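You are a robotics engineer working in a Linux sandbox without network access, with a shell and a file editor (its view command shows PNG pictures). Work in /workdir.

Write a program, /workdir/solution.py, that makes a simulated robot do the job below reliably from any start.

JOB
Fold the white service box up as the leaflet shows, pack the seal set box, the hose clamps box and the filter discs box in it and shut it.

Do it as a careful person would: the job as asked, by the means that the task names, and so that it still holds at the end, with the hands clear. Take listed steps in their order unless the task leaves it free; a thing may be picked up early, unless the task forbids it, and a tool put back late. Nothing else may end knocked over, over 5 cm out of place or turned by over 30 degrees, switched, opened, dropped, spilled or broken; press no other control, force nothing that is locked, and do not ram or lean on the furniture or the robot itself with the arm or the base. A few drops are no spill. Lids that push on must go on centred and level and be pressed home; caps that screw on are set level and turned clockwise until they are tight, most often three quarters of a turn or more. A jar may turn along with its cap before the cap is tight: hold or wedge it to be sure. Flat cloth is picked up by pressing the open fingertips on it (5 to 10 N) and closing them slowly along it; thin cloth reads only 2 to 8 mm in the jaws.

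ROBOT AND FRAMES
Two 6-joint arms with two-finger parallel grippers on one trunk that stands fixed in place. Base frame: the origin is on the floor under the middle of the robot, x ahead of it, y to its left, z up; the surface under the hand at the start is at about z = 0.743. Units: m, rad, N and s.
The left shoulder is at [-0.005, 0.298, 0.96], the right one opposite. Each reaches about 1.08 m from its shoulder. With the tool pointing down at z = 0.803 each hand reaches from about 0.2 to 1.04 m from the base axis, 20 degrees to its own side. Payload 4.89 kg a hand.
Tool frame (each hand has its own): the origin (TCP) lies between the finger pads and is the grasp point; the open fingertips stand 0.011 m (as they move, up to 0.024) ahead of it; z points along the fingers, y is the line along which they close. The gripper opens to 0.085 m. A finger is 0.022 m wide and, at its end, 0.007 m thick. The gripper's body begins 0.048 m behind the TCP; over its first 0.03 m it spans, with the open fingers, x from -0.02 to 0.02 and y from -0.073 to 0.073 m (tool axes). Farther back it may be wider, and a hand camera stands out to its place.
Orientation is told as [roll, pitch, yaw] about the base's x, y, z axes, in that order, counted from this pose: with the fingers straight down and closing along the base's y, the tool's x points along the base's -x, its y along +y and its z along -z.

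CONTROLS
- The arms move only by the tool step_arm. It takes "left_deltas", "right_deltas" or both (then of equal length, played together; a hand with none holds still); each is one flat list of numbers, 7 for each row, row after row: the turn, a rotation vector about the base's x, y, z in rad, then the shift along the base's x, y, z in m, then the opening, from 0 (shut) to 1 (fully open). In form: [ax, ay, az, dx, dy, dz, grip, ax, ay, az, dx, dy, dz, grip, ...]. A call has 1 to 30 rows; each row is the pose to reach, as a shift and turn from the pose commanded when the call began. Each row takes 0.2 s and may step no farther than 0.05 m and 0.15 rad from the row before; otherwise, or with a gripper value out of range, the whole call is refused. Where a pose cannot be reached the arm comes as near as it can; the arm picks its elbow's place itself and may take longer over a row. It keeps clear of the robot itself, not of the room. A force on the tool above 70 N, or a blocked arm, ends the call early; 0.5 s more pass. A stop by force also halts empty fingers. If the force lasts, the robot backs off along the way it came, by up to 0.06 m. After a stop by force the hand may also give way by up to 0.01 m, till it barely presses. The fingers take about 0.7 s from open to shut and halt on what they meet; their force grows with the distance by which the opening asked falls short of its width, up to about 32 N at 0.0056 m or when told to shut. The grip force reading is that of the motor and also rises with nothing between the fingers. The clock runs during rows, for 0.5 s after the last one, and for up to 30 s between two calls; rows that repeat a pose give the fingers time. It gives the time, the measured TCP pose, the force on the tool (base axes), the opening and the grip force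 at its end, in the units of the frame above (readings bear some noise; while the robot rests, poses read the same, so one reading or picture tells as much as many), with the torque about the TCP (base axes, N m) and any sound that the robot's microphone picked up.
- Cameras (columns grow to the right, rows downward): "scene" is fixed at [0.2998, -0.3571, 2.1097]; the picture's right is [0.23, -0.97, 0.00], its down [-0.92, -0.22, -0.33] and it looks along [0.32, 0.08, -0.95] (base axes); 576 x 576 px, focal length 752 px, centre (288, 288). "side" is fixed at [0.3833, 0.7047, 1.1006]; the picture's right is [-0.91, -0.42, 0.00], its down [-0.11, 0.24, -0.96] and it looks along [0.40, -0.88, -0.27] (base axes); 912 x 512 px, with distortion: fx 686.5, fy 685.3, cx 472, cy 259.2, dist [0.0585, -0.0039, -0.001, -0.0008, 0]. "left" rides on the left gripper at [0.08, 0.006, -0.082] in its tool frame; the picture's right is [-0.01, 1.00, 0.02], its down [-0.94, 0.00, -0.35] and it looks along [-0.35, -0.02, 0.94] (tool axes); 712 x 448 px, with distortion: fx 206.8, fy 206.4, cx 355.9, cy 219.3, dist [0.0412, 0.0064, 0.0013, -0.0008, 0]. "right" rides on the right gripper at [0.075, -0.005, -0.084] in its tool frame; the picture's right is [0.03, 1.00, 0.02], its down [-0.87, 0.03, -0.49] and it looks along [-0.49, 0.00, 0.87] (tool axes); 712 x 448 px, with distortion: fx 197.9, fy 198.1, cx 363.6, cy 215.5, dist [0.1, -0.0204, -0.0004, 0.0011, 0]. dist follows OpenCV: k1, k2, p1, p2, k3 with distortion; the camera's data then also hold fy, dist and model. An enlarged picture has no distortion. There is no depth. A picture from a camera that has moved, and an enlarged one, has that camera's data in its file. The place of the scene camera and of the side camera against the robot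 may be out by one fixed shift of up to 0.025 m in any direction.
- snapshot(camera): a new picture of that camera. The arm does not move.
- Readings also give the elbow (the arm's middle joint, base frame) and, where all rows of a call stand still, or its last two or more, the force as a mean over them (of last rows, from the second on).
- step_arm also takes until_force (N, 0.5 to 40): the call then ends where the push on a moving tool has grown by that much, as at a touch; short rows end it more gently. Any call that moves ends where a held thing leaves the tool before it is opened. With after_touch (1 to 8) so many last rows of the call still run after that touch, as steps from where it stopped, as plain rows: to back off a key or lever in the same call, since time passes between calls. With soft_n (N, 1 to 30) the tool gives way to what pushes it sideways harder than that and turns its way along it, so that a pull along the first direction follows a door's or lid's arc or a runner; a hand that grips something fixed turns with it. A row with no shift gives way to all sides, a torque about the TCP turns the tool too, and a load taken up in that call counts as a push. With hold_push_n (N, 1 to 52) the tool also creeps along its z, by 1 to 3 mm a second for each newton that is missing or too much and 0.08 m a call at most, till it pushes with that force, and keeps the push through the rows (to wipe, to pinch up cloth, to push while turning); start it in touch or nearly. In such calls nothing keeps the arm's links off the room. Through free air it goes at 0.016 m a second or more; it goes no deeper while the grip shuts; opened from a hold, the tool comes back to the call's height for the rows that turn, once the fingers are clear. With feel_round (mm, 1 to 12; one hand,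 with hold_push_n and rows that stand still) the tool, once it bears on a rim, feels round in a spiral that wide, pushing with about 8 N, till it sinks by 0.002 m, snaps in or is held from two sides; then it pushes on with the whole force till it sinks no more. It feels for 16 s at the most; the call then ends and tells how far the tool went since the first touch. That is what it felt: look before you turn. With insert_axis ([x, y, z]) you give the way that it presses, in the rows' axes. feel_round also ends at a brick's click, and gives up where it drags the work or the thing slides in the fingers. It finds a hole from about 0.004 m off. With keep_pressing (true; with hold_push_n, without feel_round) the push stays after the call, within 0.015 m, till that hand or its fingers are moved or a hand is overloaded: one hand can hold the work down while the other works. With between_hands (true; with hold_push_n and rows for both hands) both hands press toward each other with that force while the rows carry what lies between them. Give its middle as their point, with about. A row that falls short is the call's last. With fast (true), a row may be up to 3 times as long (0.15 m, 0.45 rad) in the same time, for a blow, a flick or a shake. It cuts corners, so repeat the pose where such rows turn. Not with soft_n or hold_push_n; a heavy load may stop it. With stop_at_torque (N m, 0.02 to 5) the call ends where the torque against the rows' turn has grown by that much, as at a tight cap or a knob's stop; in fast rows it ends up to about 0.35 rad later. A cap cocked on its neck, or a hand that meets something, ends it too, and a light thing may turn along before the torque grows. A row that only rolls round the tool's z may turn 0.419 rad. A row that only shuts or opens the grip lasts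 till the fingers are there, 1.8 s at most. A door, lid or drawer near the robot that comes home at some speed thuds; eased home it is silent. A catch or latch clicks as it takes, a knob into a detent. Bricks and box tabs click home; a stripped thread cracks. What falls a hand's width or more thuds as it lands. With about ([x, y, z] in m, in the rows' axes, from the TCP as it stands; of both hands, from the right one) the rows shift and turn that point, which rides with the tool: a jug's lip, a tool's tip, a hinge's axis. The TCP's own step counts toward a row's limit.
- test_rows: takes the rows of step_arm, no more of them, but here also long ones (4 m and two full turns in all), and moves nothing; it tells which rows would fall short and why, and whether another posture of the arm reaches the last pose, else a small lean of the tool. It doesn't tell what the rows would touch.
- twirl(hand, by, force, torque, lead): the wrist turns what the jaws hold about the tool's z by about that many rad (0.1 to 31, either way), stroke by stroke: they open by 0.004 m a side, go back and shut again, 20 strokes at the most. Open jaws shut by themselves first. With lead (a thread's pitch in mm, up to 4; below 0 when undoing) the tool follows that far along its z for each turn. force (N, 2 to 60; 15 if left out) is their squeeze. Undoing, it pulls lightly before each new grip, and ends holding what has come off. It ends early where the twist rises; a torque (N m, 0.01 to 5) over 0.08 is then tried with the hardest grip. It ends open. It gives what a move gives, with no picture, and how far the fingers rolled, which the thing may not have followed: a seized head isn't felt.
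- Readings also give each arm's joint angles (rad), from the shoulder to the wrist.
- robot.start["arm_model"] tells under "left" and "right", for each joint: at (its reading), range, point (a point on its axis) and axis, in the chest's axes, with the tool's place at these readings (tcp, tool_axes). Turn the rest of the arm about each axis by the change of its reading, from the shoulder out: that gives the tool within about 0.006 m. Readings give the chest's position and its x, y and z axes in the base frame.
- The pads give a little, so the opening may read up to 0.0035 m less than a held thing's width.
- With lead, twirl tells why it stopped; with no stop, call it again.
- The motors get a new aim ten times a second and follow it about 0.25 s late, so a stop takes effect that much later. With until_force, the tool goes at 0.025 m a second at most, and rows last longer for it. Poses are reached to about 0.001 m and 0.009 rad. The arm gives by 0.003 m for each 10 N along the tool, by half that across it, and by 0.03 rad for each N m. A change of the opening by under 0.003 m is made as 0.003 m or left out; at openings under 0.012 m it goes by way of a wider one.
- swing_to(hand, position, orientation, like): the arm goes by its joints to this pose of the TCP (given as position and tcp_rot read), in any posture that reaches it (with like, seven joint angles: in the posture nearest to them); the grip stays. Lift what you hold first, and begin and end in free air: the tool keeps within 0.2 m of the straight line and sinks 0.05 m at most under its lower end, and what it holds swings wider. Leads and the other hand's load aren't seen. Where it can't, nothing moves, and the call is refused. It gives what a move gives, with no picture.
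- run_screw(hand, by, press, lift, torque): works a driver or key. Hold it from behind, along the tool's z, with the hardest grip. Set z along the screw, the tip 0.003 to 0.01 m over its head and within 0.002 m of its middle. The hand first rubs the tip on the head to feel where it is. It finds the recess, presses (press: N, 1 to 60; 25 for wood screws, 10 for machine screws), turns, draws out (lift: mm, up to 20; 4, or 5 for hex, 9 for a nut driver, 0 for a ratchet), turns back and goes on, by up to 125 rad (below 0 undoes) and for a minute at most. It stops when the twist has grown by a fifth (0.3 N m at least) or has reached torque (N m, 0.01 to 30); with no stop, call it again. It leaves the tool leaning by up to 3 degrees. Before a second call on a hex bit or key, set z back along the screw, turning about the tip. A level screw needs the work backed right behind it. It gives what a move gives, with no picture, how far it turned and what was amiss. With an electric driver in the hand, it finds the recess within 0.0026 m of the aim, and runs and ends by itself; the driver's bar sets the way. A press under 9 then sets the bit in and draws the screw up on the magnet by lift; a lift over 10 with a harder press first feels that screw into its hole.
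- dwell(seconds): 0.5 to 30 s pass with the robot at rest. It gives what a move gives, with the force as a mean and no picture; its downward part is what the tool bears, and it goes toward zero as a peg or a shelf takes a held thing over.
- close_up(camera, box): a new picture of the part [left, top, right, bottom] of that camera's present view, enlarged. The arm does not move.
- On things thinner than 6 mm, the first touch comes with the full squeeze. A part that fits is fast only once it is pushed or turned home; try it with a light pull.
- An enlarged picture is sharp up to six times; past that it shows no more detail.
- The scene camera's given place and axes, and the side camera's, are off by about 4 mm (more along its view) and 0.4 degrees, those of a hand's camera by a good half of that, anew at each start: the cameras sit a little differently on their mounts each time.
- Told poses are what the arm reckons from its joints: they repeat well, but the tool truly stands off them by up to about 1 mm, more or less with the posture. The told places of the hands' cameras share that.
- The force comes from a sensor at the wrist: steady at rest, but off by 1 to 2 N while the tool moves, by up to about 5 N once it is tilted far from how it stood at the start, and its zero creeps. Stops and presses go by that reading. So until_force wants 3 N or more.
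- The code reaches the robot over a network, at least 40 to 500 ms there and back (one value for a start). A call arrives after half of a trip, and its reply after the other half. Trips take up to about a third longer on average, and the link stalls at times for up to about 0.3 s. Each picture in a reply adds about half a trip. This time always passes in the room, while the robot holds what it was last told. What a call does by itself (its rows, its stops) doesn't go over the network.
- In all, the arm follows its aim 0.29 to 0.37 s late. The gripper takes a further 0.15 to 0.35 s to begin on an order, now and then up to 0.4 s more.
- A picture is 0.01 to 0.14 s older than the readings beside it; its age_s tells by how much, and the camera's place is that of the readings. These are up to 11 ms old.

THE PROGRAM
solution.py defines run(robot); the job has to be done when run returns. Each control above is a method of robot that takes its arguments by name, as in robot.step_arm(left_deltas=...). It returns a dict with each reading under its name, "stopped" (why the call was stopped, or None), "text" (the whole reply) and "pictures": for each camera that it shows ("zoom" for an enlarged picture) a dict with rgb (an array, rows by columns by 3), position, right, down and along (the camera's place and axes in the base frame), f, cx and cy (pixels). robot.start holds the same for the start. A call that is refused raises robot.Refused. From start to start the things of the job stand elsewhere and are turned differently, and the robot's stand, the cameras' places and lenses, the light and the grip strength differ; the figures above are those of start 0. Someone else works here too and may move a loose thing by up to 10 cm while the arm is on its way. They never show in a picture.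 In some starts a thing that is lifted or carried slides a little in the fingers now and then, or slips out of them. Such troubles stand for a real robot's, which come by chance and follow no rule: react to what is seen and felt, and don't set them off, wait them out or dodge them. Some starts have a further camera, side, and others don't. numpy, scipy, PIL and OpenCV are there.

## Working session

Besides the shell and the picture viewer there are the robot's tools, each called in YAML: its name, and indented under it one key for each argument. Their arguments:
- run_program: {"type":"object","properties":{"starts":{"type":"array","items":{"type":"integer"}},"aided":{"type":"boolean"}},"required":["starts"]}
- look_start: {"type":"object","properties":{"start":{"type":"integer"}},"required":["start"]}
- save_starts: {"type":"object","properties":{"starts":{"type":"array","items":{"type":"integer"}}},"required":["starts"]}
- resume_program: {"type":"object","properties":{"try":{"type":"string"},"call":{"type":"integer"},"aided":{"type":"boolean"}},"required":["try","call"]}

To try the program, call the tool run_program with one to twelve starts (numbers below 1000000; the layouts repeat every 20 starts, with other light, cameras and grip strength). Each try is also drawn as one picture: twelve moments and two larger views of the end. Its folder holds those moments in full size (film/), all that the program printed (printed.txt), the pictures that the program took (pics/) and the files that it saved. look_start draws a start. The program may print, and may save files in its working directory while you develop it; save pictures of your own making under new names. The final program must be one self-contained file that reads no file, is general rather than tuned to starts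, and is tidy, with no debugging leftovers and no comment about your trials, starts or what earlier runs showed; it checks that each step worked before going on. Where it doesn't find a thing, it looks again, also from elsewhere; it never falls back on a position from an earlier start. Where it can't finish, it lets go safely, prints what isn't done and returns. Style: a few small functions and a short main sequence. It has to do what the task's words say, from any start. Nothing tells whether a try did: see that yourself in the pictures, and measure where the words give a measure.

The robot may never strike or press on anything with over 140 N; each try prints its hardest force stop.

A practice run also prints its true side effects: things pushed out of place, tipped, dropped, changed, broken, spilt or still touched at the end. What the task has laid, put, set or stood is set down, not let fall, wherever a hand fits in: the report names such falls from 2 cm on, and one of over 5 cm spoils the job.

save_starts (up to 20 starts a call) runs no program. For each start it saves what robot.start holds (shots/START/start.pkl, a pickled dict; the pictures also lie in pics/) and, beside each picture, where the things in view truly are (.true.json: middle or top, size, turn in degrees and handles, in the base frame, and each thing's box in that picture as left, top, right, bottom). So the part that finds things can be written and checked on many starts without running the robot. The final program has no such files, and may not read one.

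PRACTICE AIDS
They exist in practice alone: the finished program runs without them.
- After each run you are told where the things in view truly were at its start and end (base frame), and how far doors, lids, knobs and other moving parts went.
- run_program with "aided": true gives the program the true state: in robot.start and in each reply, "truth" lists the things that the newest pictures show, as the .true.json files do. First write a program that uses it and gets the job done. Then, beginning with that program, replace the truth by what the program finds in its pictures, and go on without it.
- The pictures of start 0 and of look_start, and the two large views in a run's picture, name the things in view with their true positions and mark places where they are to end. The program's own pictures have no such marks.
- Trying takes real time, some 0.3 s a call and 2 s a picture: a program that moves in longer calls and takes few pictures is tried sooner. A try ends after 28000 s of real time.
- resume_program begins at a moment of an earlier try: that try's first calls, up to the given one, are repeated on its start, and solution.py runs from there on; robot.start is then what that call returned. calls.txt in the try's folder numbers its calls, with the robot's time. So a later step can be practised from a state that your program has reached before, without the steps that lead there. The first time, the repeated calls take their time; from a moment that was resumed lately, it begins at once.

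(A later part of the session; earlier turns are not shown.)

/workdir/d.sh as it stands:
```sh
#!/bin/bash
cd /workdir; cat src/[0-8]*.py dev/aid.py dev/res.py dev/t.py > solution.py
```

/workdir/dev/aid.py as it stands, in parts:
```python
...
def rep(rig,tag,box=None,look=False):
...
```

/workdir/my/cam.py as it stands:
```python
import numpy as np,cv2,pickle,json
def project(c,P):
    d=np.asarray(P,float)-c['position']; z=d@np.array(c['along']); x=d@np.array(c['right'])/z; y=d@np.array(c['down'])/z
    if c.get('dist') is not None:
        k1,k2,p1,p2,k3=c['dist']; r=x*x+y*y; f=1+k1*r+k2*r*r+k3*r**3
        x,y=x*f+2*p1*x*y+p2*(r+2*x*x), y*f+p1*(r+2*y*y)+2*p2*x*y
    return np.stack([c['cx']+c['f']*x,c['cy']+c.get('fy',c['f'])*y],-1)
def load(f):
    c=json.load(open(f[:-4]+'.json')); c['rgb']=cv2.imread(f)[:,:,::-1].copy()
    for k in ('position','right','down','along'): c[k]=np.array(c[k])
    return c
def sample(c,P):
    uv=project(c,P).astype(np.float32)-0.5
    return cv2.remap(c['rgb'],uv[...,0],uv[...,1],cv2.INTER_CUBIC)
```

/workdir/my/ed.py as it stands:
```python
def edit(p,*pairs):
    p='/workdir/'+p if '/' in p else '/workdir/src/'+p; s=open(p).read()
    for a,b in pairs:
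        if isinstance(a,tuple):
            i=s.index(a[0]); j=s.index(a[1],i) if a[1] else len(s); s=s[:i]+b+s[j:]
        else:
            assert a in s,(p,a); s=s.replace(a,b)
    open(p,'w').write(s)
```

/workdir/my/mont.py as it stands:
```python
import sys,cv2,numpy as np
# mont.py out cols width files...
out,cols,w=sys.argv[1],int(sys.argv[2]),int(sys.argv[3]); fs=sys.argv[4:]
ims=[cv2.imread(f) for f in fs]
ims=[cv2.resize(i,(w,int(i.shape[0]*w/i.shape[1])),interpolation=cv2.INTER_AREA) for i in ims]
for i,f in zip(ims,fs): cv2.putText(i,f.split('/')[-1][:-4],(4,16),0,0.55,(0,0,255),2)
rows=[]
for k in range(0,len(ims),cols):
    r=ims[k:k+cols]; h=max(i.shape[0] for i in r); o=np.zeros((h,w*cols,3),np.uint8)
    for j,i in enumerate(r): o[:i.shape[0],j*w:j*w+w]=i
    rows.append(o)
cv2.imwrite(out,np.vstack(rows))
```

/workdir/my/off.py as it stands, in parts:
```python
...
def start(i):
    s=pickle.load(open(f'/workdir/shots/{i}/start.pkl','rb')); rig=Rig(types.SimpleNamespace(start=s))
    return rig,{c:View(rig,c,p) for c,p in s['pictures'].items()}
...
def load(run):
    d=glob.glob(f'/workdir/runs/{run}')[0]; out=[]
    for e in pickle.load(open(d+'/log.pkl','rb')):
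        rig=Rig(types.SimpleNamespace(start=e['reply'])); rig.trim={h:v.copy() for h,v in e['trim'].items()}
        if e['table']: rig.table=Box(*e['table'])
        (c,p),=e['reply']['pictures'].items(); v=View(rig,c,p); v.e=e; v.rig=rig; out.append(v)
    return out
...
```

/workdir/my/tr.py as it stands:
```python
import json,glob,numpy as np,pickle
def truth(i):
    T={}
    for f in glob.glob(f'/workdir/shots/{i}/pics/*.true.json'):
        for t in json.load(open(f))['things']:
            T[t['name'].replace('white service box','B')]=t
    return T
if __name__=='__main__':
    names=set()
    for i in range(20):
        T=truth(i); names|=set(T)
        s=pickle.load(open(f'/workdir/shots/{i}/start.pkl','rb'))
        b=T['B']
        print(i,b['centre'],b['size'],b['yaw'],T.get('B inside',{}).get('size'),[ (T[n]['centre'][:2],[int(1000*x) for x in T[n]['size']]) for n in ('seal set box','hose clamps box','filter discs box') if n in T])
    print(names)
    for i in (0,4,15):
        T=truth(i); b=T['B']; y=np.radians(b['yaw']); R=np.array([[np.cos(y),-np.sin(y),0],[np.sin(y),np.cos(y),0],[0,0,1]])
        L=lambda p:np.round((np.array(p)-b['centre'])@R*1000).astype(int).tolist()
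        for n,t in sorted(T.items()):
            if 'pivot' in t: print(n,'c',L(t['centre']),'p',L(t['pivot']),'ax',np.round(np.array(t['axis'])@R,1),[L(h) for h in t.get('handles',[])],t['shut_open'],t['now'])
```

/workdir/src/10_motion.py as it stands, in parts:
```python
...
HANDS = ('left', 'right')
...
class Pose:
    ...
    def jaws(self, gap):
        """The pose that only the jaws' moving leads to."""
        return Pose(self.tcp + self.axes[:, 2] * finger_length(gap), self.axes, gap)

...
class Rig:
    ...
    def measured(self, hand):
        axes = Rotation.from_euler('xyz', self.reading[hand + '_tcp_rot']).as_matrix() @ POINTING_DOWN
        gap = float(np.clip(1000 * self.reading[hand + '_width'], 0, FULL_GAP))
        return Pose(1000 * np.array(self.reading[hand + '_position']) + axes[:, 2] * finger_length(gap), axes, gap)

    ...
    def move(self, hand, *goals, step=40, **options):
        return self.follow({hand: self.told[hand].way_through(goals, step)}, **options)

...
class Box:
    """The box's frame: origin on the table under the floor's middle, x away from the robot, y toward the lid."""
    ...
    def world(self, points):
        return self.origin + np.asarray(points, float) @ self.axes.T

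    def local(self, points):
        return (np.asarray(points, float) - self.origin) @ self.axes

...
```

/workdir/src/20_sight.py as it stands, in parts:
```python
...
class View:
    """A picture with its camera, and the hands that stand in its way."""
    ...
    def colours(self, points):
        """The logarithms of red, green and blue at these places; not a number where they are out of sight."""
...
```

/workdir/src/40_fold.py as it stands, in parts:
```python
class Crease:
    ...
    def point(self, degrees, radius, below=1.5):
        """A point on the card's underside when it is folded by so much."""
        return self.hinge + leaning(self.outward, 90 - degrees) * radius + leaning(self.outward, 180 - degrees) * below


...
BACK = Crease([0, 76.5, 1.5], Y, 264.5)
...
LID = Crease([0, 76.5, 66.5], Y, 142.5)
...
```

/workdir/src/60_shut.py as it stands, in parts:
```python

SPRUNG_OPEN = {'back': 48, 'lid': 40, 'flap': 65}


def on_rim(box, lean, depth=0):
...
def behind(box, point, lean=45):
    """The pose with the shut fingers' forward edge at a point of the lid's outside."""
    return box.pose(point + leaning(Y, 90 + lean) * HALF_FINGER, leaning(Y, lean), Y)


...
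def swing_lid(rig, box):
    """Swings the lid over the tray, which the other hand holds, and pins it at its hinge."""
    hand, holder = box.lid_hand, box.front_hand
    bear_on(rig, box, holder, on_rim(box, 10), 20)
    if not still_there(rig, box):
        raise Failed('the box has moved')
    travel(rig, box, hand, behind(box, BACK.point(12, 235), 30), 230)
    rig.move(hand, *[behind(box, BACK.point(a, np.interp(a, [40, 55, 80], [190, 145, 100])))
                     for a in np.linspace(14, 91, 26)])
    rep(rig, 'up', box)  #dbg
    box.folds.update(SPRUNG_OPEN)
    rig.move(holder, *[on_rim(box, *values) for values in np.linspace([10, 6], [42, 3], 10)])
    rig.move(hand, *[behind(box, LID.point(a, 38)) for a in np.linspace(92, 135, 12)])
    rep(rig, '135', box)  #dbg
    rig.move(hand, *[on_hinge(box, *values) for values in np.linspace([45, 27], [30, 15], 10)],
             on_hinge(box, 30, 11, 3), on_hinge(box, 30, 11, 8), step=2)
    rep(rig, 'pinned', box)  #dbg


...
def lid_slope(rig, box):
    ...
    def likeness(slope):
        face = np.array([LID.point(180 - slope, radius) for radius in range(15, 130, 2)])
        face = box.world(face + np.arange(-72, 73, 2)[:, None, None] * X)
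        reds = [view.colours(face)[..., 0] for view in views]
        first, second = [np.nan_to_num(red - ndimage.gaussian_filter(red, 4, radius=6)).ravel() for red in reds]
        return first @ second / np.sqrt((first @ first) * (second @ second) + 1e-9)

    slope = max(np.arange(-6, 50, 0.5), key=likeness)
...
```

```bash
cd /workdir && cat src/20_sight.py
```

```text
# Blends of log red, green and blue that tell card from wood; shadows hardly change the second.
PALENESS, GREYNESS = [-0.4, 0, 1], [-0.8, 0, 1]


def both_halves(*corners):
    return [*corners, *[(-x, y) for x, y in corners[::-1]]]


def cutting_plan():
    """Each panel's parent and its corners on the flat blank; its crease runs from the last corner to the first."""
    tab = [(68, -210.5), (66, -213.5), (34, -213.5), (32, -210.5)]
    panels = {
        'floor': (None, both_halves((91.5, 76.5), (91.5, -76.5))),
        'front': ('floor', both_halves((92.5, -76.5), (92.5, -141.7))),
        'top': ('front', both_halves((88.5, -141.7), (88.5, -148.5))),
        'inner': ('top', both_halves((88.5, -148.5), (85.5, -210.5), *tab)),
        'back': (None, both_halves((91.5, 76.5), (91.5, 141.5))),
        'lid': ('back', both_halves((87.5, 141.5), (87.5, 284))),
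        'flap': ('lid', both_halves((82, 284), (70.5, 341)))}
    wing = [(87.5, 148.5), (98, 151), (110, 158.5), (122, 173), (133, 190), (143, 210), (143, 256.5), (87.5, 278)]
    ear = [(94, 73.5), (94, 133), (144, 133), (154, 113), (154, 73.5)]
    for side in (1, -1):
        panels['side', side] = 'floor', np.multiply([(91.5, -73.5), (156, -73.5), (156, 73.5), (91.5, 73.5)], (side, 1))
        panels['wing', side] = 'lid', np.multiply(wing, (side, 1))
        for end in (1, -1):
            panels['ear', side, end] = ('side', side), np.multiply(ear, (side, end))
    panels = {name: Panel(*panel) for name, panel in panels.items()}
    for child in panels.values():
        if child.parent:
            parent = panels[child.parent]
            cut = ~child.covers(parent.edge)
            parent.edge, parent.outward = parent.edge[cut], parent.outward[cut]
    return panels


class Panel:
    """A panel of the blank, with points along its crease and its cut edges."""

    def __init__(self, parent, corners):
        corners = np.column_stack([corners, np.full(len(corners), 1.5)])
        along = lambda a, b: np.linspace(a, b, int(np.linalg.norm(b - a) / 5) + 2)[1:-1]
        self.parent, self.hinge = parent, corners[0]
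        sense = np.sign(np.cross(corners[-1] - corners[0], corners.mean(0) - corners[0])[2])
        self.axis = unit(corners[-1] - corners[0]) * sense
        self.crease = along(corners[0], corners[-1])
        self.edge, self.outward = np.zeros((2, 0, 3))
        for a, b in zip(corners, corners[1:]):
            self.edge = np.vstack([self.edge, along(a, b)])
            self.outward = np.vstack([self.outward, 0 * along(a, b) + np.cross(Z, unit(b - a)) * sense])
        area = cv2.fillPoly(np.zeros((800, 800), np.uint8), [np.int32(corners[:, :2] + 400.5)], 1)
        self.area = cv2.dilate(area, np.ones((5, 5)))

    def covers(self, points):
        columns, rows = np.clip(points[:, :2] + 400.5, 0, 799).astype(int).T
        return self.area[rows, columns] > 0

    def outline(self, eye, with_crease):
        """Points on the outline of the face that the eye sees, and the directions across it in the picture."""
        def across(points, outward):
            normals = np.cross(np.cross(Z, outward), eye - points) * np.sign(eye[2] - 1.5)
            return normals / np.linalg.norm(normals, axis=1, keepdims=True)

        edge = self.edge + Z * 1.5 * np.tanh(2 * unit(eye - self.hinge)[2])
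        if not with_crease:
            return edge, across(edge, self.outward)
        bulge = across(self.crease, np.cross(self.axis, Z))
        return np.vstack([edge, self.crease + 1.3 * bulge]), np.vstack([across(edge, self.outward), bulge])


PANELS = cutting_plan()
OUTLINE, OUTWARD = (np.vstack([getattr(panel, part) for panel in PANELS.values()]) for part in ('edge', 'outward'))


def folded(folds):
    """For each panel, the turn and the shift that take it from the flat blank to its place."""
    places = {None: (np.eye(3), np.zeros(3))}
    for name, panel in PANELS.items():
        axes, shift = places[panel.parent]
        own = turn(panel.axis, folds.get(name, 0))
        places[name] = axes @ own, shift + axes @ (panel.hinge - own @ panel.hinge)
    return places


def hand_spheres(pose, with_camera):
    """Spheres that wrap a hand: their middles and radii."""
    half = pose.gap / 2
    parts = [(0, 0, 115, 46), (0, 0, 170, 55), (0, 0, 250, 75)] + [(80, 0, 120, 35)] * with_camera
    for side in (1, -1):
        parts += [(0, side * (half + 4), 8, 17), (0, side * (half + 5), 30, 18),
                  (0, side * (0.8 * half + 20), 58, 26), (0, side * (0.3 * half + 40), 90, 32)]
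    parts = np.array(parts)
    return pose.tip + (parts[:, :3] * [1, 1, -1]) @ pose.axes.T, parts[:, 3]


class View:
    """A picture with its camera, and the hands that stand in its way."""

    def __init__(self, rig, camera, picture):
        self.camera, self.picture = camera, picture
        self.logs = np.log(cv2.GaussianBlur(picture['rgb'].astype(np.float32), (0, 0), 0.7) + 12)
        self.position = 1000 * np.array(picture['position'], float)
        self.axes = np.column_stack([picture[name] for name in ('right', 'down', 'along')])
        self.correct(rig.trim.get(camera, np.zeros(6)))
        spheres = [hand_spheres(rig.measured(hand), hand != camera) for hand in HANDS]
        self.middles, self.radii = (np.concatenate(part) for part in zip(*spheres))

    def correct(self, trim):
        """Shifts and turns the camera, in its own axes."""
        self.position = self.position + self.axes @ trim[:3]
        self.axes = self.axes @ Rotation.from_rotvec(trim[3:]).as_matrix()

    def pixels(self, points):
        picture, seen = self.picture, (points - self.position) @ self.axes
        x, y = np.moveaxis(seen[..., :2] / np.maximum(seen[..., 2:], 1), -1, 0)
        k1, k2, p1, p2, k3 = picture.get('dist', np.zeros(5))
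        r = np.minimum(x * x + y * y, 4)
        bend = 1 + r * (k1 + r * (k2 + r * k3))
        x, y = x * bend + 2 * p1 * x * y + p2 * (r + 2 * x * x), y * bend + 2 * p2 * x * y + p1 * (r + 2 * y * y)
        return (np.where(r < 4, picture['cx'] + picture['f'] * x - 0.5, -9),
                picture['cy'] + picture.get('fy', picture['f']) * y - 0.5)

    def colours(self, points):
        """The logarithms of red, green and blue at these places; not a number where they are out of sight."""
        columns, rows = self.pixels(points)
        colours = np.stack([ndimage.map_coordinates(self.logs[..., k], [rows, columns], order=1, cval=np.nan)
                            for k in range(3)], -1)
        rays, middles = points - self.position, self.middles - self.position
        lengths = np.linalg.norm(rays, axis=-1, keepdims=True)
        along = rays / lengths @ middles.T
        hidden = (along > 0) & (along < lengths + self.radii) & ((middles ** 2).sum(1) - along ** 2 < self.radii ** 2)
        colours[hidden.any(-1)] = np.nan
        return colours


def edges_in_sight(view, box, folds, names=PANELS):
    """Points on these panels' outlines that no panel hides, and the directions across them in the picture."""
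    places, eye = folded(folds), box.local(view.position)
    eyes = {name: (eye - shift) @ axes for name, (axes, shift) in places.items()}
    points, across = [], []
    for name in names:
        panel, (axes, shift) = PANELS[name], places[name]
        bends_away = panel.parent and (eyes[name][2] > 1.5) != (eyes[panel.parent][2] > 1.5)
        edge, normals = panel.outline(eyes[name], bends_away)
        points.append(edge @ axes.T + shift)
        across.append(normals @ axes.T)
    points, across = np.vstack(points), np.vstack(across)
    clear = np.ones(len(points), bool)
    for name, panel in PANELS.items():
        axes, shift = places[name]
        starts, end = (points - shift) @ axes, eyes[name]
        share = (1.5 - starts[:, 2]) / (end[2] - starts[:, 2] + 1e-9)
        clear &= ~((share > 0.002) & (share < 1) & panel.covers(starts + (end - starts) * share[:, None]))
    return box.world(points[clear]), across[clear] @ box.axes.T


def edge_strength(view, points, across, offsets):
    """How much darker or browner it gets across the edge points, at these offsets from them."""
    pixel = np.linalg.norm(points - view.position, axis=1)[:, None, None] / view.picture['f']
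    places, half = points[:, None] + across[:, None] * offsets[:, None], across[:, None] * np.maximum(pixel * 1.2, 0.8)
    inside, outside = view.colours(places - half), view.colours(places + half)
    pale, dull = np.exp(2.3 * inside @ PALENESS), np.exp(2.3 * outside @ PALENESS)
    return np.maximum((pale - dull) / np.fmax.reduce(pale, 1, keepdims=True) / 2.3, (inside - outside) @ GREYNESS * 0.7)


def edge_equations(view, box, reach):
    """For each edge point found in the picture: how the box's and the camera's moving shift it, and its offset."""
    points, across = edges_in_sight(view, box, box.folds)
    offsets = np.linspace(-reach, reach, 41)
    strength = edge_strength(view, points, across, offsets)
    seen = np.isfinite(strength).all(1)
    points, across, strength = points[seen], across[seen], strength[seen]
    best = np.argmax(strength * (1 - 0.3 * (offsets / reach) ** 2), axis=1)
    found = (strength.max(1) > 0.04) & (best > 0) & (best < 40)
    by_box = np.column_stack([across, np.cross(points - box.origin, across)[:, 2]])
    by_camera = -np.hstack([across @ view.axes, np.cross(points - view.position, across) @ view.axes])
    rows = np.hstack([by_box, *[by_camera * (view.camera == hand) for hand in HANDS]])
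    return rows[found], offsets[best][found], len(points)


def align(rig, box, views, reaches=(10, 6, 3, 3), height=0.0, cameras=0.0):
    """Fits the box's place to the edges in the views; tells the share of the edge points in sight that agree."""
    freedom = np.array([30, 30, height, 0.2, *np.tile(np.repeat([0.3, 0.0005], 3), 2) * cameras])
    moved = np.zeros(16)
    for reach in reaches:
        rows, offsets, counts = zip(*[edge_equations(view, box, reach) for view in views])
        rows, offsets, change = np.vstack(rows) * freedom, np.concatenate(offsets), np.zeros(16)
        for _ in range(8):
            weighted = rows.T / (1 + ((offsets - rows @ change) * 4 / reach) ** 2) ** 2
            change = np.linalg.solve(weighted @ rows + np.eye(16), weighted @ offsets - moved)
        moved, step = moved + change, change * freedom
        box.place(box.origin + step[:3], box.heading + np.degrees(step[3]))
        for hand, trim in zip(HANDS, step[4:].reshape(2, 6)):
            rig.trim[hand] = rig.trim[hand] + trim
            for view in views:
                view.correct(trim * (view.camera == hand))
    return np.sum(np.abs(offsets - rows @ change) < 1.5) / max(sum(counts), 40)


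def family(name):
    """A panel and those that hang on it."""
    return [name, *[member for child, panel in PANELS.items() if panel.parent == name for member in family(child)]]


def agreement(view, box, folds, names):
    """How well the picture shows the edges of these panels where these folds put them, from 0 to 1."""
    strength = edge_strength(view, *edges_in_sight(view, box, folds, names), np.array([-1.2, 0, 1.2]))
    strength = np.tanh(strength.clip(0).mean(1) / 0.1)
    return np.nansum(strength) / (np.isfinite(strength).sum() + 12)


def measure_fold(view, box, name, before):
    """The angle of a panel's crease that fits the picture best, about between its former and its expected one."""
    names, expected = [name] if name[0] == 'side' else family(name), box.folds[name]
    angles = np.arange(max(min(before, expected) - 20, -42 if name[0] == 'ear' else 0), max(before, expected) + 22, 2)
    fits = np.array([agreement(view, box, {**box.folds, name: angle}, names) for angle in angles])
    fits += 0.06 * np.exp(-((angles - expected) / 15) ** 2)
    near = np.abs(angles - angles[fits.argmax()]) < 7
    return np.average(angles[near], weights=(fits[near] - 0.8 * fits.max()).clip(0))


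def level_grid(frame, xs, ys, z=0):
    return frame.world(np.stack(np.broadcast_arrays(xs[:, None], ys[None, :], z), -1))


def slopes_of(values):
    """The direction in which the values rise, nearly a unit long at any clear edge."""
    slopes = np.stack(np.gradient(ndimage.gaussian_filter(values, 0.8, radius=1)), -1)
    return slopes / (np.linalg.norm(slopes, axis=-1, keepdims=True) + 0.045)


def likeliest_blank(view, level, cell=6):
    """The place at which the flat blank's outline matches the picture best."""
    xs, ys = np.arange(-100, 1320, cell), np.arange(-760, 760, cell)
    slopes = np.float32(np.nan_to_num(slopes_of(view.colours(level_grid(Box([0, 0, level], 0), xs, ys, 3)) @ PALENESS)))
    half, best = 354 // cell, (-np.inf,)
    for heading in range(-180, 180, 2):
        points, outward = (part @ turn(Z, heading).T for part in (OUTLINE, OUTWARD))
        pattern = np.zeros((2 * half + 1, 2 * half + 1, 2), np.float32)
        np.add.at(pattern, tuple(np.rint(points[:, :2] / cell + half).astype(int).T), -outward[:, :2])
        _, score, _, (column, row) = cv2.minMaxLoc(cv2.matchTemplate(slopes, pattern, cv2.TM_CCORR))
        best = max(best, (score, xs[row + half], ys[column + half], heading))
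    return Box([*best[1:3], level], best[3])
```

```bash
cd /workdir && cat my/off.py; ls my; ls runs/096_start110/ runs/096_start110/pics | tail -12; cat runs/096_start110/pics/$(ls runs/096_start110/pics | grep json | tail -1); cat runs/096_start110/printed.txt; cat dev/aid.py
```

```text
import sys,pickle,glob,json,time,types; sys.path.insert(0,'/workdir/my')
for f in sorted(glob.glob('/workdir/src/[0-9]*.py')): exec(compile(open(f).read(),f,'exec'))
from tr import truth
import cam
np.set_printoptions(precision=1,suppress=True,linewidth=170)
def start(i):
    s=pickle.load(open(f'/workdir/shots/{i}/start.pkl','rb')); rig=Rig(types.SimpleNamespace(start=s))
    return rig,{c:View(rig,c,p) for c,p in s['pictures'].items()}
def tbox(i):
    b=truth(i)['B']; return Box(np.array(b['centre'])*1000-[0,0,1.5],b['yaw'])
def draw(view,box,k=2):
    im=cv2.resize(view.picture['rgb'][:,:,::-1],None,fx=k,fy=k,interpolation=cv2.INTER_CUBIC)
    p,a=edges_in_sight(view,box,box.folds); ok=np.isfinite(view.colours(p)[:,0]); u,v=view.pixels(p)
    for x,y,o in zip(u,v,ok): cv2.circle(im,(int((x+.5)*k),int((y+.5)*k)),1,(0,0,255) if o else (255,200,0),-1)
    return im
def tile(ims,cols,w,out='/workdir/my/a.png'):
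    ims=[cv2.resize(m,(w,int(m.shape[0]*w/m.shape[1])),interpolation=cv2.INTER_AREA) for m in ims]; h=max(m.shape[0] for m in ims)
    ims=[np.pad(m,((0,h-m.shape[0]),(0,0),(0,0))) for m in ims]; ims+=[ims[0]*0]*(-len(ims)%cols)
    cv2.imwrite(out,np.vstack([np.hstack(ims[r:r+cols]) for r in range(0,len(ims),cols)]))
PIV={'B':(0,0),'B left side':(-91.5,0),'B right side':(91.5,0),'B front wall':(0,-76.5),'B back wall':(0,76.5),'B lid':(0,141.5),'B lid flap':(0,284),'B left lid wing':(-87.5,212.7),'B right lid wing':(87.5,212.7),'B wall top':(0,-141.7)}
def tbox(i):
    T=truth(i); ks=[k for k in PIV if k in T]
    a=np.array([PIV[k] for k in ks],float); b=np.array([T[k].get('pivot',T[k]['centre']) for k in ks])*1000
    za=(a-a.mean(0))@[1,1j]; zb=(b-b.mean(0))[:,:2]@[1,1j]; h=np.degrees(np.angle(np.sum(zb*za.conj())))
    o=b.mean(0)-turn(Z,h)@[*a.mean(0),1.5]; o[2]=(o[2]+np.mean(T['B']['foot_top_z'])*1000-1.5)/2
    return Box(o,h)
import warnings; warnings.simplefilter('ignore')
def load(run):
    d=glob.glob(f'/workdir/runs/{run}')[0]; out=[]
    for e in pickle.load(open(d+'/log.pkl','rb')):
        rig=Rig(types.SimpleNamespace(start=e['reply'])); rig.trim={h:v.copy() for h,v in e['trim'].items()}
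        if e['table']: rig.table=Box(*e['table'])
        (c,p),=e['reply']['pictures'].items(); v=View(rig,c,p); v.e=e; v.rig=rig; out.append(v)
    return out
def rect(v,G): return np.ascontiguousarray(np.nan_to_num(np.exp(v.colours(G))-12).clip(0,255).astype(np.uint8)[::-1,::-1,::-1])
def gray(w): return cv2.cvtColor(np.nan_to_num(w*255,nan=0).clip(0,255).astype(np.uint8)[::-1,::-1],cv2.COLOR_GRAY2BGR)
a.png
b.png
cal.py
cam.py
cart.py
cdata.pkl
cdata.py
dry.py
ed.py
est.py
fit.py
fm.py
goal.py
jumps.py
lid.py
lost.py
mont.py
off.py
plan.py
push.py
reach.py
rect.py
res.py
scenes0.png
scenes1.png
scenes2.png
scenes3.png
show.py
state.py
t1.py
t2.py
t3.py
t4.py
t5.py
t6.py
t7.py
t8.py
tab.py
tab2.py
tables.pkl
tr.py
wide.py
worst.py
491_right.json
491_right.png
495_left.json
495_left.png
501_left.json
501_left.png
502_right.json
502_right.png
521_left.json
521_left.png
523_left.json
523_left.png
{"position": [0.5132, 0.2172, 1.0601], "right": [0.0852, 0.8985, -0.4306], "down": [0.9325, 0.0803, 0.352], "along": [0.3509, -0.4316, -0.8311], "f": 197.2, "cx": 345.4, "cy": 215.4, "fy": 197.5, "dist": [0.0379, 0.0063, 0.0007, 0.0001, 0], "model": "radial", "age_s": 0.052}The box is folded, packed and shut.

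# ---- practice aids
np.set_printoptions(precision=1, suppress=True, linewidth=170)
LAST={}; TRUTH={}; FRESH={}; LOG=[]; RIG=[]; TAG={}
import warnings,pickle; warnings.simplefilter('ignore')
class Spy:
    def __init__(s,robot): s._r=robot; s.start=robot.start; s.Refused=robot.Refused; s._note(robot.start); s.n=0
    def _note(s,r):
        tr=r.get('truth')
        if tr:
            FRESH.clear()
            for t in tr: FRESH[t['name'].replace('white service box','B')]=t
            TRUTH.update(FRESH)
    def __getattr__(s,k):
        f=getattr(s._r,k)
        def g(**kw):
            r=f(**kw); s._note(r); s.n+=1
            if k=='snapshot' and LOG is not None: LOG.append(dict(n=s.n,reply={a:b for a,b in {**RIG[0].reading,**r}.items() if a not in('text','truth','arm_model')},truth=dict(TRUTH),fresh=list(FRESH),trim={h:v.copy() for h,v in RIG[0].trim.items()},table=RIG[0].table and (RIG[0].table.origin,RIG[0].table.heading),tag=dict(TAG)))
            for l in r['text'].split('\n'):
                if k in('step_arm','dwell') and not l.startswith(('clock','left_','right_','chest','hardest press','stops so far')) and 'joints allow' not in l and 'changed by as much' not in l: print('   !',s.n,l[:170])
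            if 'leant' in r['text'] and r.get('stopped'): raise RuntimeError('leant')
            return r
        return g
SH={'left side':'sL','right side':'sR','left front ear':'efL','right front ear':'efR','left back ear':'ebL','right back ear':'ebR','front wall':'fw','wall top':'wt','inner wall':'iw','back wall':'bw','lid':'lid','left lid wing':'wL','right lid wing':'wR','lid flap':'flap'}
def rep(rig,tag,box=None,look=False):
    if look:
        seen={}
        for c in (('scene','left','right') if look is True else look):
            rig.robot.snapshot(camera=c); seen.update(FRESH)
        FRESH.update(seen)
    M=np.eye(3) if box is None else box.axes
    b=FRESH.get('B'); now={v:round(FRESH['B '+k]['now']) for k,v in SH.items() if 'B '+k in FRESH}
    if b: now['B']=(b['centre'],b['yaw'],b['tilt'])
    print('[%d] %s t=%.0f'%(rig.robot.n,tag,rig.reading['clock']),'FL',rig.force('left')@M,'FR',rig.force('right')@M,' '.join('%s=%s'%(v,n) for v,n in now.items() if LAST.get(v,0)!=n)); LAST.update(now)
PIV={'B':(0,0),'B left side':(-91.5,0),'B right side':(91.5,0),'B front wall':(0,-76.5),'B back wall':(0,76.5)}
def true_box(rig,z=None):
    rig.robot.snapshot(camera='scene'); T=dict(FRESH)
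    piv=dict(PIV)
    flat=lambda n: n in T and abs(T[n]['now'])<3
    if flat('B back wall'):
        piv['B lid']=(0,141.5)
        if flat('B lid'): piv.update({'B lid flap':(0,284),'B left lid wing':(-87.5,212.7),'B right lid wing':(87.5,212.7)})
    if flat('B front wall'): piv['B wall top']=(0,-141.7)
    ks=[k for k in piv if k in T]
    a=np.array([piv[k] for k in ks],float); b=np.array([T[k].get('pivot',T[k]['centre']) for k in ks])*1000
    za=(a-a.mean(0))@[1,1j]; zb=(b-b.mean(0))[:,:2]@[1,1j]; h=np.degrees(np.angle(np.sum(zb*za.conj())))
    o=b.mean(0)-turn(Z,h)@[*a.mean(0),1.5]
    if z is not None: o[2]=z
    return Box(o,h)
def zoom(rig,cam,P,half,pics={}):
    if cam not in pics or cam in HANDS:
        pics[cam]=rig.robot.snapshot(camera=cam)['pictures'][cam]
    c=pics[cam]; d=np.array(P)/1000-c['position']; z=d@c['along']
    u=c['cx']+c['f']*(d@c['right'])/z; v=c['cy']+c['f']*(d@c['down'])/z; r=half/1000*c['f']/z
    H,W=c['rgb'].shape[:2]; k=W/H
    try: return rig.robot.close_up(camera=cam,box=[int(max(0,u-r*k)),int(max(0,v-r)),int(min(W,u+r*k)),int(min(H,v+r))])
    except Exception as e: print('zoom',e)
def fk(rig,hand):
    m=rig.robot.start['arm_model'][hand]; q=rig.reading[hand+'_joint angles']; R=np.eye(3); t=np.zeros(3); out=[]
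    for p,a,q0,q1 in zip(m['point'],m['axis'],m['at'],q):
        p=np.array(p); out.append(R@p+t); r=Rotation.from_rotvec(np.array(a)*(q1-q0)).as_matrix(); t=t+R@(p-r@p); R=R@r
    return 1000*(np.array(out+[R@m['tcp']+t])+[0,0,.96])
main=run
def run(robot):
    robot=Spy(robot)
    try:
        if trial: RIG[:]=[Rig(robot)]; trial(RIG[0])
        else: main(robot)
        for c in ('scene',): robot.snapshot(camera=c)
        if 'B' in TRUTH:
            b=Box(np.array(TRUTH['B']['centre'])*1000,TRUTH['B']['yaw']); rep(RIG[0],'END')
    except Exception:
        import traceback; print('CRASH',traceback.format_exc()[-900:])
    pickle.dump(LOG,open('log.pkl','wb'))
    print(' '*2600)
def names(box):
    m=1 if box.lid_hand=='left' else -1; N={'front wall':'front','wall top':'top','inner wall':'inner','back wall':'back','lid':'lid','lid flap':'flap'}
    for w,s in (('left',-m),('right',m)): N.update({w+' side':('side',s),w+' lid wing':('wing',s),w+' front ear':('ear',s,-1),w+' back ear':('ear',s,1)})
    return N
def cheat(rig,box,tag):
    T=TRUTH; tilt=T['B']['tilt']
    box.folds={v:T['B '+k]['now'] for k,v in names(box).items() if 'B '+k in T}; box.folds['floor']=tilt; box.folds['back']=box.folds.get('back',0)-tilt
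    P=folded(box.folds); a=[];b=[]
    for k,v in names(box).items():
        if 'B '+k in FRESH:
            h={'front':(0,-76.5),'top':(0,-141.7),'inner':(0,-148),'back':(0,76.5),'lid':(0,141.5),'flap':(0,284.3)}.get(v) or (v[1]*{'side':91.5,'wing':87.3,'ear':124.5}[v[0]],{'side':0,'wing':213}.get(v[0],73.5*v[-1]))
            a.append(P[v][0]@[*h,1.5]+P[v][1]); b.append(np.array(T['B '+k]['pivot'])*1000)
    a=box.world(a); b=np.array(b); za=(a-a.mean(0))[:,:2]@[1,1j]; zb=(b-b.mean(0))[:,:2]@[1,1j]; h=np.degrees(np.angle(np.sum(zb*za.conj())))
    t=Box(b.mean(0)+turn(Z,h)@(box.origin-a.mean(0)),box.heading+h); t.folds=dict(box.folds)
    LOG[-1]['true']=(t.origin.copy(),t.heading,t.folds); LOG[-1]['tag']=tag
    return t
def resumed(rig,run):
    """State for a resumed try: hands lifted, cameras' trim, table and true box from the log of that run."""
    rig.follow({h:[rig.told[h].shifted(Z*z) for z in (4,8,14,20,20,20)] for h in HANDS})
    rig.told={h:rig.measured(h) for h in HANDS}
    trim,table,(o,h)=RES[run]
    rig.trim={k:np.array(v) for k,v in trim.items()}; rig.table=Box(*table); box=Box(o,h)
    look(rig,'scene'); t=cheat(rig,box,'resumed'); box.place([*t.origin[:2],o[2]],t.heading); return box
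def rep_box(rig,box,guess,expected,fit):
    LOG[-1]['est']=(guess.origin.copy(),guess.heading,dict(guess.folds)); LOG[-1]['prior']=(box.origin.copy(),box.heading,dict(box.folds),list(expected))
    t=cheat(rig,Box(box.origin,box.heading),'look') if 'B' in TRUTH else None
    nm=lambda n:''.join(map(str,n))
    if t: print('[%d] look fit %.2f moved %s err %s %.1f'%(rig.robot.n,fit,box.local(guess.origin)[:2],t.local(guess.origin)[:2],guess.heading-t.heading),*['%s %.0f/%.0f'%(nm(n),guess.folds[n],t.folds.get(n,np.nan)) for n in expected],*[(k[:4],t.local(np.array(FRESH[k]['centre'])*1000).round().tolist(),round(FRESH[k]['yaw']-t.heading)) for k in CARTONS if k in FRESH and np.abs(t.local(np.array(FRESH[k]['centre'])*1000)).max()<90])
    else: print('[%d] look fit %.2f moved %s'%(rig.robot.n,fit,box.local(guess.origin)[:2]),*['%s %.0f'%(nm(n),guess.folds[n]) for n in expected])
def rep_carton(rig,name,expected,seen,grip):
    t=TRUTH.get(name)
    def err(c):
        if not t: return rig.table.local(c.foot)[:2]
        e=(c.foot-np.array(t['centre'])*1000)@turn(Z,t['yaw']); return np.r_[e[:2],(c.heading-t['yaw']+90)%180-90,c.size-np.array(t['size'][:2])*1000]
    print('[%d]'%rig.robot.n,name[:6],err(expected),err(seen[name]) if seen else None,'lean',grip.lean,'skew',grip.skew,'cost %.0f %.0f'%(grip.cost,grip.total))
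```

```bash
cd /workdir && ls runs/096_start110/ ; cat my/lid.py; for d in runs/*; do if grep -q slope $d/printed.txt 2>/dev/null && [ -f $d/log.pkl ]; then echo $d $(grep slope $d/printed.txt); fi; done | cut -c1-120
```

```text
calls.txt
film
film.png
pics
printed.txt
solution.py
from off import *
V=load('056_start35'); b=[Box(*u.e['est']) for u in V if 'est' in u.e and u.e['n']<441][-1]
for ns in ((445,447),(445,449),(442,445)):
    views=[v for v in V if v.e['n'] in ns]; it=iter(views)
    import off
    off.stand_by=lambda *a:None; off.look_at=lambda *a:next(it)
    print(ns,[b.local(v.position) for v in views],lid_slope(None,b))
runs/059_start24 slope -1.5 0.9879488
runs/059_start31 slope -2.0 0.98765916
runs/059_start32 slope -1.5 0.9817282
runs/060_start21 slope -1.5 0.98661566
runs/060_start33 slope -2.5 0.99155027
runs/060_start34 slope -2.0 0.99243295
runs/061_start22 slope -2.5 0.9860433
runs/061_start23 slope -1.5 0.9901171
runs/061_start25 slope 31.0 0.06953756
runs/061_start26 slope -1.5 0.96541166
runs/061_start28 slope -2.0 0.983877
runs/061_start29 slope -2.0 0.9892711
runs/061_start39 slope -2.5 0.9902153
runs/062_start25 slope -2.5 0.99107
runs/063_start25 slope -1.0 0.9864701
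runs/064_start25 slope -1.5 0.99153733
runs/065_start30 slope -2.5 0.9822341
runs/065_start35 slope -1.5 0.99000734
runs/065_start36 slope -1.5 0.98441607
runs/065_start37 slope -2.0 0.9903323
runs/065_start38 slope -1.5 0.9889372
runs/070_start40 slope -2.5 0.99025315
runs/070_start42 slope -1.0 0.99053013
runs/070_start43 slope -3.0 0.984247
runs/070_start44 slope -1.0 0.94883853
runs/070_start45 slope -2.5 0.99032646
runs/070_start47 slope -1.0 0.9878327
runs/076_start48 slope -2.5 0.98573315
runs/077_start48 slope -2.5 0.97673404
runs/078_start41 slope -1.5 0.98185605
runs/078_start48 slope -3.0 0.9830082
runs/083_start46 slope -2.0 0.99016243
runs/083_start51 slope -3.0 0.9655684
runs/083_start53 slope -2.5 0.9850126
runs/083_start55 slope -2.5 0.9906002
runs/083_start56 slope -2.0 0.9786318
runs/083_start64 slope -2.5 0.9878724
```

```bash
cd /workdir && python3 my/mont.py my/a.png 2 700 runs/096_start110/pics/521_left.png runs/096_start110/pics/523_left.png runs/096_start120/pics/571_left.png runs/096_start120/pics/573_left.png
```

```text
(no output)
```

View /workdir/my/a.png

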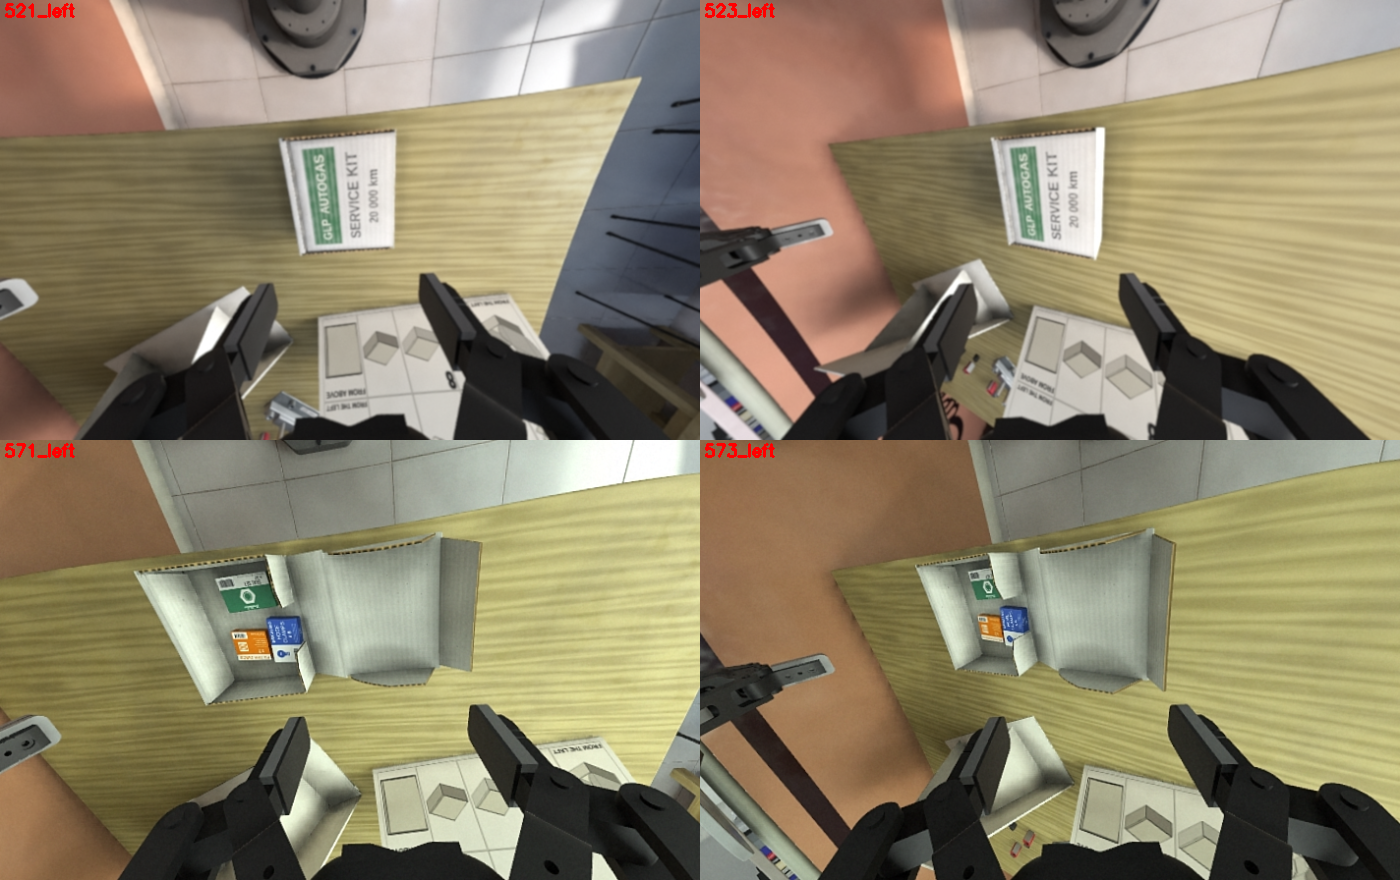

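```bash
cd /workdir && cat > my/t9.py <<'E'
from off import *
def stats(box,views):
    out=[]
    for slope in np.arange(-6,50,.5):
        face = np.array([LID.point(180 - slope, radius) for radius in range(15, 130, 2)])
        face = box.world(face + np.arange(-72, 73, 2)[:, None, None] * X)
        cols=[view.colours(face) for view in views]
        a,b=[np.nan_to_num(c[...,0] - ndimage.gaussian_filter(c[...,0], 4, radius=6)).ravel() for c in cols]
        g=cols[0]@[-1,1,0]
        out.append((a@b/np.sqrt((a@a)*(b@b)+1e-9),slope,a.std(),b.std(),np.mean(g>np.nanmedian(g)+0.25)))
    return np.round(max(out),3).tolist()
for d in sorted(glob.glob('/workdir/runs/0[78]*')):
    if 'slope' not in open(d+'/printed.txt').read() or not glob.glob(d+'/log.pkl'): continue
    V=load(d.split('/')[-1]); b=[Box(*u.e['est']) for u in V if 'est' in u.e][-1]
    print(d[-11:],stats(b,[v for v in V if v.camera==b.lid_hand][-2:]))
rig,_=start(0)
def pic(f):
    p=json.load(open(f+'.json')); p['rgb']=cv2.imread(f+'.png')[:,:,::-1]; v=View(rig,'left',p); v.radii*=0; return v
views=[pic('/workdir/runs/096_start120/pics/%d_left'%n) for n in (571,573)]
print([v.position for v in views])
d=views[1].position-views[0].position; h=np.degrees(np.arctan2(-d[0],d[1])); print(h)
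for dy in (-8,0,8):
    b=Box([*views[0].position[:2],742.3],h); b=Box(b.world([80,dy,0]),h); print(stats(b,views))
E
cd my && python3 t9.py
```

```text
070_start40 [0.99, -2.5, 0.144, 0.135, 0.206]
070_start42 [0.991, -1.0, 0.135, 0.131, 0.091]
070_start43 [0.984, -3.0, 0.115, 0.107, 0.013]
070_start44 [0.949, -1.0, 0.157, 0.152, 0.111]
070_start45 [0.99, -2.5, 0.141, 0.133, 0.078]
070_start47 [0.988, -1.0, 0.146, 0.14, 0.106]
076_start48 [0.986, -2.5, 0.138, 0.129, 0.146]
077_start48 [0.977, -2.5, 0.127, 0.119, 0.151]
078_start41 [0.982, -1.5, 0.131, 0.126, 0.116]
078_start48 [0.983, -3.0, 0.132, 0.124, 0.154]
083_start46 [0.99, -2.0, 0.124, 0.117, 0.006]
083_start51 [0.966, -3.0, 0.164, 0.153, 0.124]
083_start53 [0.985, -2.5, 0.17, 0.162, 0.195]
083_start55 [0.991, -2.5, 0.138, 0.132, 0.104]
083_start56 [0.979, -2.0, 0.145, 0.136, 0.111]
083_start64 [0.988, -2.5, 0.162, 0.154, 0.209]
[array([ 589.5,   -8.7, 1097.7]), array([ 619.7,  108.6, 1071.7])]
-14.437789213037957
[0.373, -6.0, 0.027, 0.027, 0.0]
[0.545, -6.0, 0.026, 0.025, 0.0]
[0.677, -6.0, 0.025, 0.025, 0.0]
```

```bash
cd /workdir && grep -h "\] up t=" runs/0[678]*/printed.txt | sed 's/B=.*//' | cut -c1-150 | tail -24
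python3 - <<'E'
import sys; sys.path.insert(0,'my')
from ed import edit
edit('src/60_shut.py',
("""    rig.move(hand, *[behind(box, BACK.point(a, np.interp(a, [40, 55, 80], [190, 145, 100])))
                     for a in np.linspace(14, 91, 26)])
""","""    # The fingers stay at the lid's end until it is steeper than they are, or it would catch on their knuckles.
    rig.move(hand, *[behind(box, BACK.point(a, np.interp(a, [60, 75, 88], [190, 150, 100])))
                     for a in np.linspace(14, 91, 30)])
"""),
("""        return first @ second / np.sqrt((first @ first) * (second @ second) + 1e-9)
""","""        return np.mean(first * second) / np.hypot(first.std(), FAINT_PRINT) / np.hypot(second.std(), FAINT_PRINT)
"""),
("""SPRUNG_OPEN = {'back': 48, 'lid': 40, 'flap': 65}
""","""SPRUNG_OPEN = {'back': 48, 'lid': 40, 'flap': 65}
FAINT_PRINT = 0.05
"""))
E
cat > dev/t.py <<'E'
def trial(rig):
    t=Box([690.3,58.7,742.3],-14.4)
    for h in HANDS: rig.told[h]=rig.told[h].jaws(0)
    A=np.linspace(14, 91, 30)
    way=[behind(t, BACK.point(a, np.interp(a, [60, 75, 88], [190, 150, 100]))) for a in A]
    cuts=[0,8,12,15,18,21,24,27,30]
    for i,j in zip(cuts,cuts[1:]):
        rig.move('left',*way[i:j]); rep(rig,'a=%.0f'%A[j-1],t,('scene','side'))
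        print('     lid hinge',t.local(np.array(TRUTH['B lid']['pivot'])*1000)[1:], 'corner in tool',(np.array(TRUTH['B lid flap']['pivot'])*1000-rig.measured('left').tip)@rig.measured('left').axes)
E
./d.sh
```

```text
[489] up t=1274 FL [-4.2 -0.9  2.2] FR [-2.7 -1.2 19.8] bw=84 lid=19 
[13] up t=532 FL [-1.8 -0.6  0.6] FR [-2.5 -3.1 30.7] bw=67 flap=4
[20] up t=462 FL [-2.   0.  31.7] FR [-0.8 -3.9  0.2] 
[16] up t=536 FL [-2.  -1.   0.2] FR [-2.3 -3.1 30.7] 
[7] up t=526 FL [-2.1 -1.6  0.1] FR [-2.4 -3.1 30.6] bw=84 flap=4
[137] up t=390 FL [-2.5 -0.2 30.3] FR [-1.3 -2.8 -0.4] fw=89 wt=4 iw=3
[173] up t=493 FL [-0.9  0.8  0.6] FR [-2.1 -1.  31.4] bw=90
[455] up t=1129 FL [-1.9  0.1  2.2] FR [-1.8 -1.5 18.6] bw=89 lid=3 
[137] up t=420 FL [-2.7  0.  29.4] FR [ 1.  -1.  -0.1] fw=89 wt=4 iw=4 
[173] up t=539 FL [-0.2  0.6 -0.4] FR [-0.5 -0.  29.6] bw=81 flap=4
[415] up t=1156 FL [-0.4  0.1 -0.3] FR [-2.2  0.1 18.8] bw=86 lid=15 
[138] up t=387 FL [-1.2  2.6 29.8] FR [-0.  -2.7 -0.7] fw=88 wt=4 iw=4
[173] up t=488 FL [-0.7  1.  -1.6] FR [-2.6 -2.3 29.1] bw=81 flap=4
[546] up t=1266 FL [ 1.2  2.1 -2.9] FR [-3.  -0.4 18.1] bw=85 lid=14 
[136] up t=394 FL [-0.4 -2.2 -0.2] FR [-2.4  1.5 28.7] fw=88 wt=5 iw=4
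[170] up t=495 FL [-2.3 -2.  28.2] FR [ 0.3 -0.1 -0.5] bw=82 flap=4 
[469] up t=1173 FL [-2.6 -0.1 18. ] FR [-0.3 -0.  -0.9] bw=86 lid=13 
[139] up t=393 FL [-1.7  2.  31.5] FR [ 0.9 -0.9 -0.6] fw=88 wt=5 iw=4
[176] up t=495 FL [-0.1  1.   0.6] FR [-1.6 -0.8 30.7] bw=90
[434] up t=1113 FL [-0.   2.9  1.9] FR [-1.5 -0.2 18.4] bw=90 lid=3 
[156] up t=437 FL [-1.9  0.4 32.3] FR [ 0.2 -2.  -1.2] fw=88 wt=4 iw=4
[191] up t=533 FL [-0.3  1.7 -1.5] FR [-1.   0.3 30. ] bw=90 flap=4
[518] up t=1216 FL [-0.5  0.7 -0.4] FR [-2.4 -0.5 17.5] ebR=93 bw=90 lid=5 
[137] up t=405 FL [-2.5  0.3 31.9] FR [ 0.8 -2.6  0. ] fw=89 wt=4 iw=4
```

resume_program:
  try: "096_start120"
  call: 479
  aided: true

```text
start 120: the program ran to its end; ended at 1197 s after 25 calls; force stops 0; side effects: kit pack roll is still touched; kit pack lid is still touched; picture: runs/100_start120/film.png
truly, at the start (base frame, m): white service box middle [0.679, -0.151, 0.745], turned -32.0 degrees; seal set box middle [0.77, -0.555, 0.752], turned -166.0 degrees; white service box inside top [0.68, -0.149, 0.746], turned -32.0 degrees; hose clamps box middle [0.725, -0.455, 0.753], turned 131.0 degrees; filter discs box middle [0.6, -0.465, 0.752], turned 48.0 degrees; white service box left back ear middle [0.627, 0.002, 0.745], turned to 0.0 degrees (shut 90.0, open 0.0); white service box left side middle [0.573, -0.086, 0.745], turned to -0.0 degrees (shut 90.0, open 0.0); white service box left lid wing middle [0.698, 0.092, 0.745], turned to 0.0 degrees (shut 90.0, open 0.0); white service box back wall middle [0.736, -0.058, 0.745], turned to -0.0 degrees (shut 90.0, open 0.0); white service box lid middle [0.791, 0.031, 0.745], turned to -0.0 degrees (shut 90.0, open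 0.0); white service box left front ear middle [0.519, -0.173, 0.745], turned to -0.0 degrees (shut 90.0, open 0.0); white service box front wall middle [0.621, -0.244, 0.745], turned to -0.0 degrees (shut 90.0, open 0.0); white service box right back ear middle [0.838, -0.129, 0.745], turned to 0.0 degrees (shut 90.0, open 0.0); white service box lid flap middle [0.843, 0.115, 0.745], turned to -0.0 degrees (shut 90.0, open 0.0); white service box wall top middle [0.602, -0.274, 0.745], turned to -0.0 degrees (shut 90.0, open 0.0); white service box right side middle [0.784, -0.216, 0.745], turned to -0.0 degrees (shut 90.0, open 0.0)
truly, at the end (base frame, m): white service box middle [0.69, 0.059, 0.745], turned -14.0 degrees; seal set box middle [0.641, 0.074, 0.755], turned -104.0 degrees; white service box inside top [0.691, 0.06, 0.746], turned -14.0 degrees; hose clamps box middle [0.726, 0.086, 0.756], turned 165.0 degrees; filter discs box middle [0.709, 0.029, 0.755], turned -105.0 degrees; white service box wall top middle [0.672, -0.013, 0.81], turned to 89.7 degrees (shut 90.0, open 0.0); white service box lid middle [0.709, 0.13, 0.882], turned to 3.5 degrees (shut 90.0, open 0.0); white service box front wall middle [0.671, -0.016, 0.778], turned to 89.6 degrees (shut 90.0, open 0.0); white service box inner wall middle [0.673, -0.009, 0.778], turned to 89.7 degrees (shut 90.0, open 0.0); white service box back wall middle [0.71, 0.133, 0.778], turned to 89.4 degrees (shut 90.0, open 0.0); white service box left front ear middle [0.612, 0.003, 0.778], turned to 89.6 degrees (shut 90.0, open 0.0); white service box right front ear middle [0.733, -0.028, 0.778], turned to 89.6 degrees (shut 90.0, open 0.0); white service box left back ear middle [0.648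, 0.144, 0.778], turned to 92.5 degrees (shut 90.0, open 0.0); white service box right back ear middle [0.769, 0.113, 0.778], turned to 92.5 degrees (shut 90.0, open 0.0); white service box left lid wing middle [0.621, 0.127, 0.884], turned to 96.0 degrees (shut 90.0, open 0.0); white service box right lid wing middle [0.784, 0.085, 0.884], turned to 96.3 degrees (shut 90.0, open 0.0)
truly, parts that move: white service box left back ear turns from 90 (shut) to 0 (open) degrees: 0 at the start, 0 to 92.5 on the way, 92.5 at the end; white service box left side turns from 90 (shut) to 0 (open) degrees: -0 at the start, -0 to 89.2 on the way, 89.2 at the end; white service box left lid wing turns from 90 (shut) to 0 (open) degrees: 0 at the start, 0 to 96.1 on the way, 96 at the end; white service box back wall turns from 90 (shut) to 0 (open) degrees: -0 at the start, -0 to 89.4 on the way, 89.4 at the end; white service box lid turns from 90 (shut) to 0 (open) degrees: -0 at the start, -0.6 to 3.5 on the way, 3.5 at the end; white service box left front ear turns from 90 (shut) to 0 (open) degrees: -0 at the start, -0 to 89.6 on the way, 89.6 at the end; white service box front wall turns from 90 (shut) to 0 (open) degrees: -0 at the start, -0 to 89.6 on the way, 89.6 at the end; white service box right back ear turns from 90 (shut) to 0 (open) degrees: 0 at the start, 0 to 92.5 on the way, 92.5 at the end
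```

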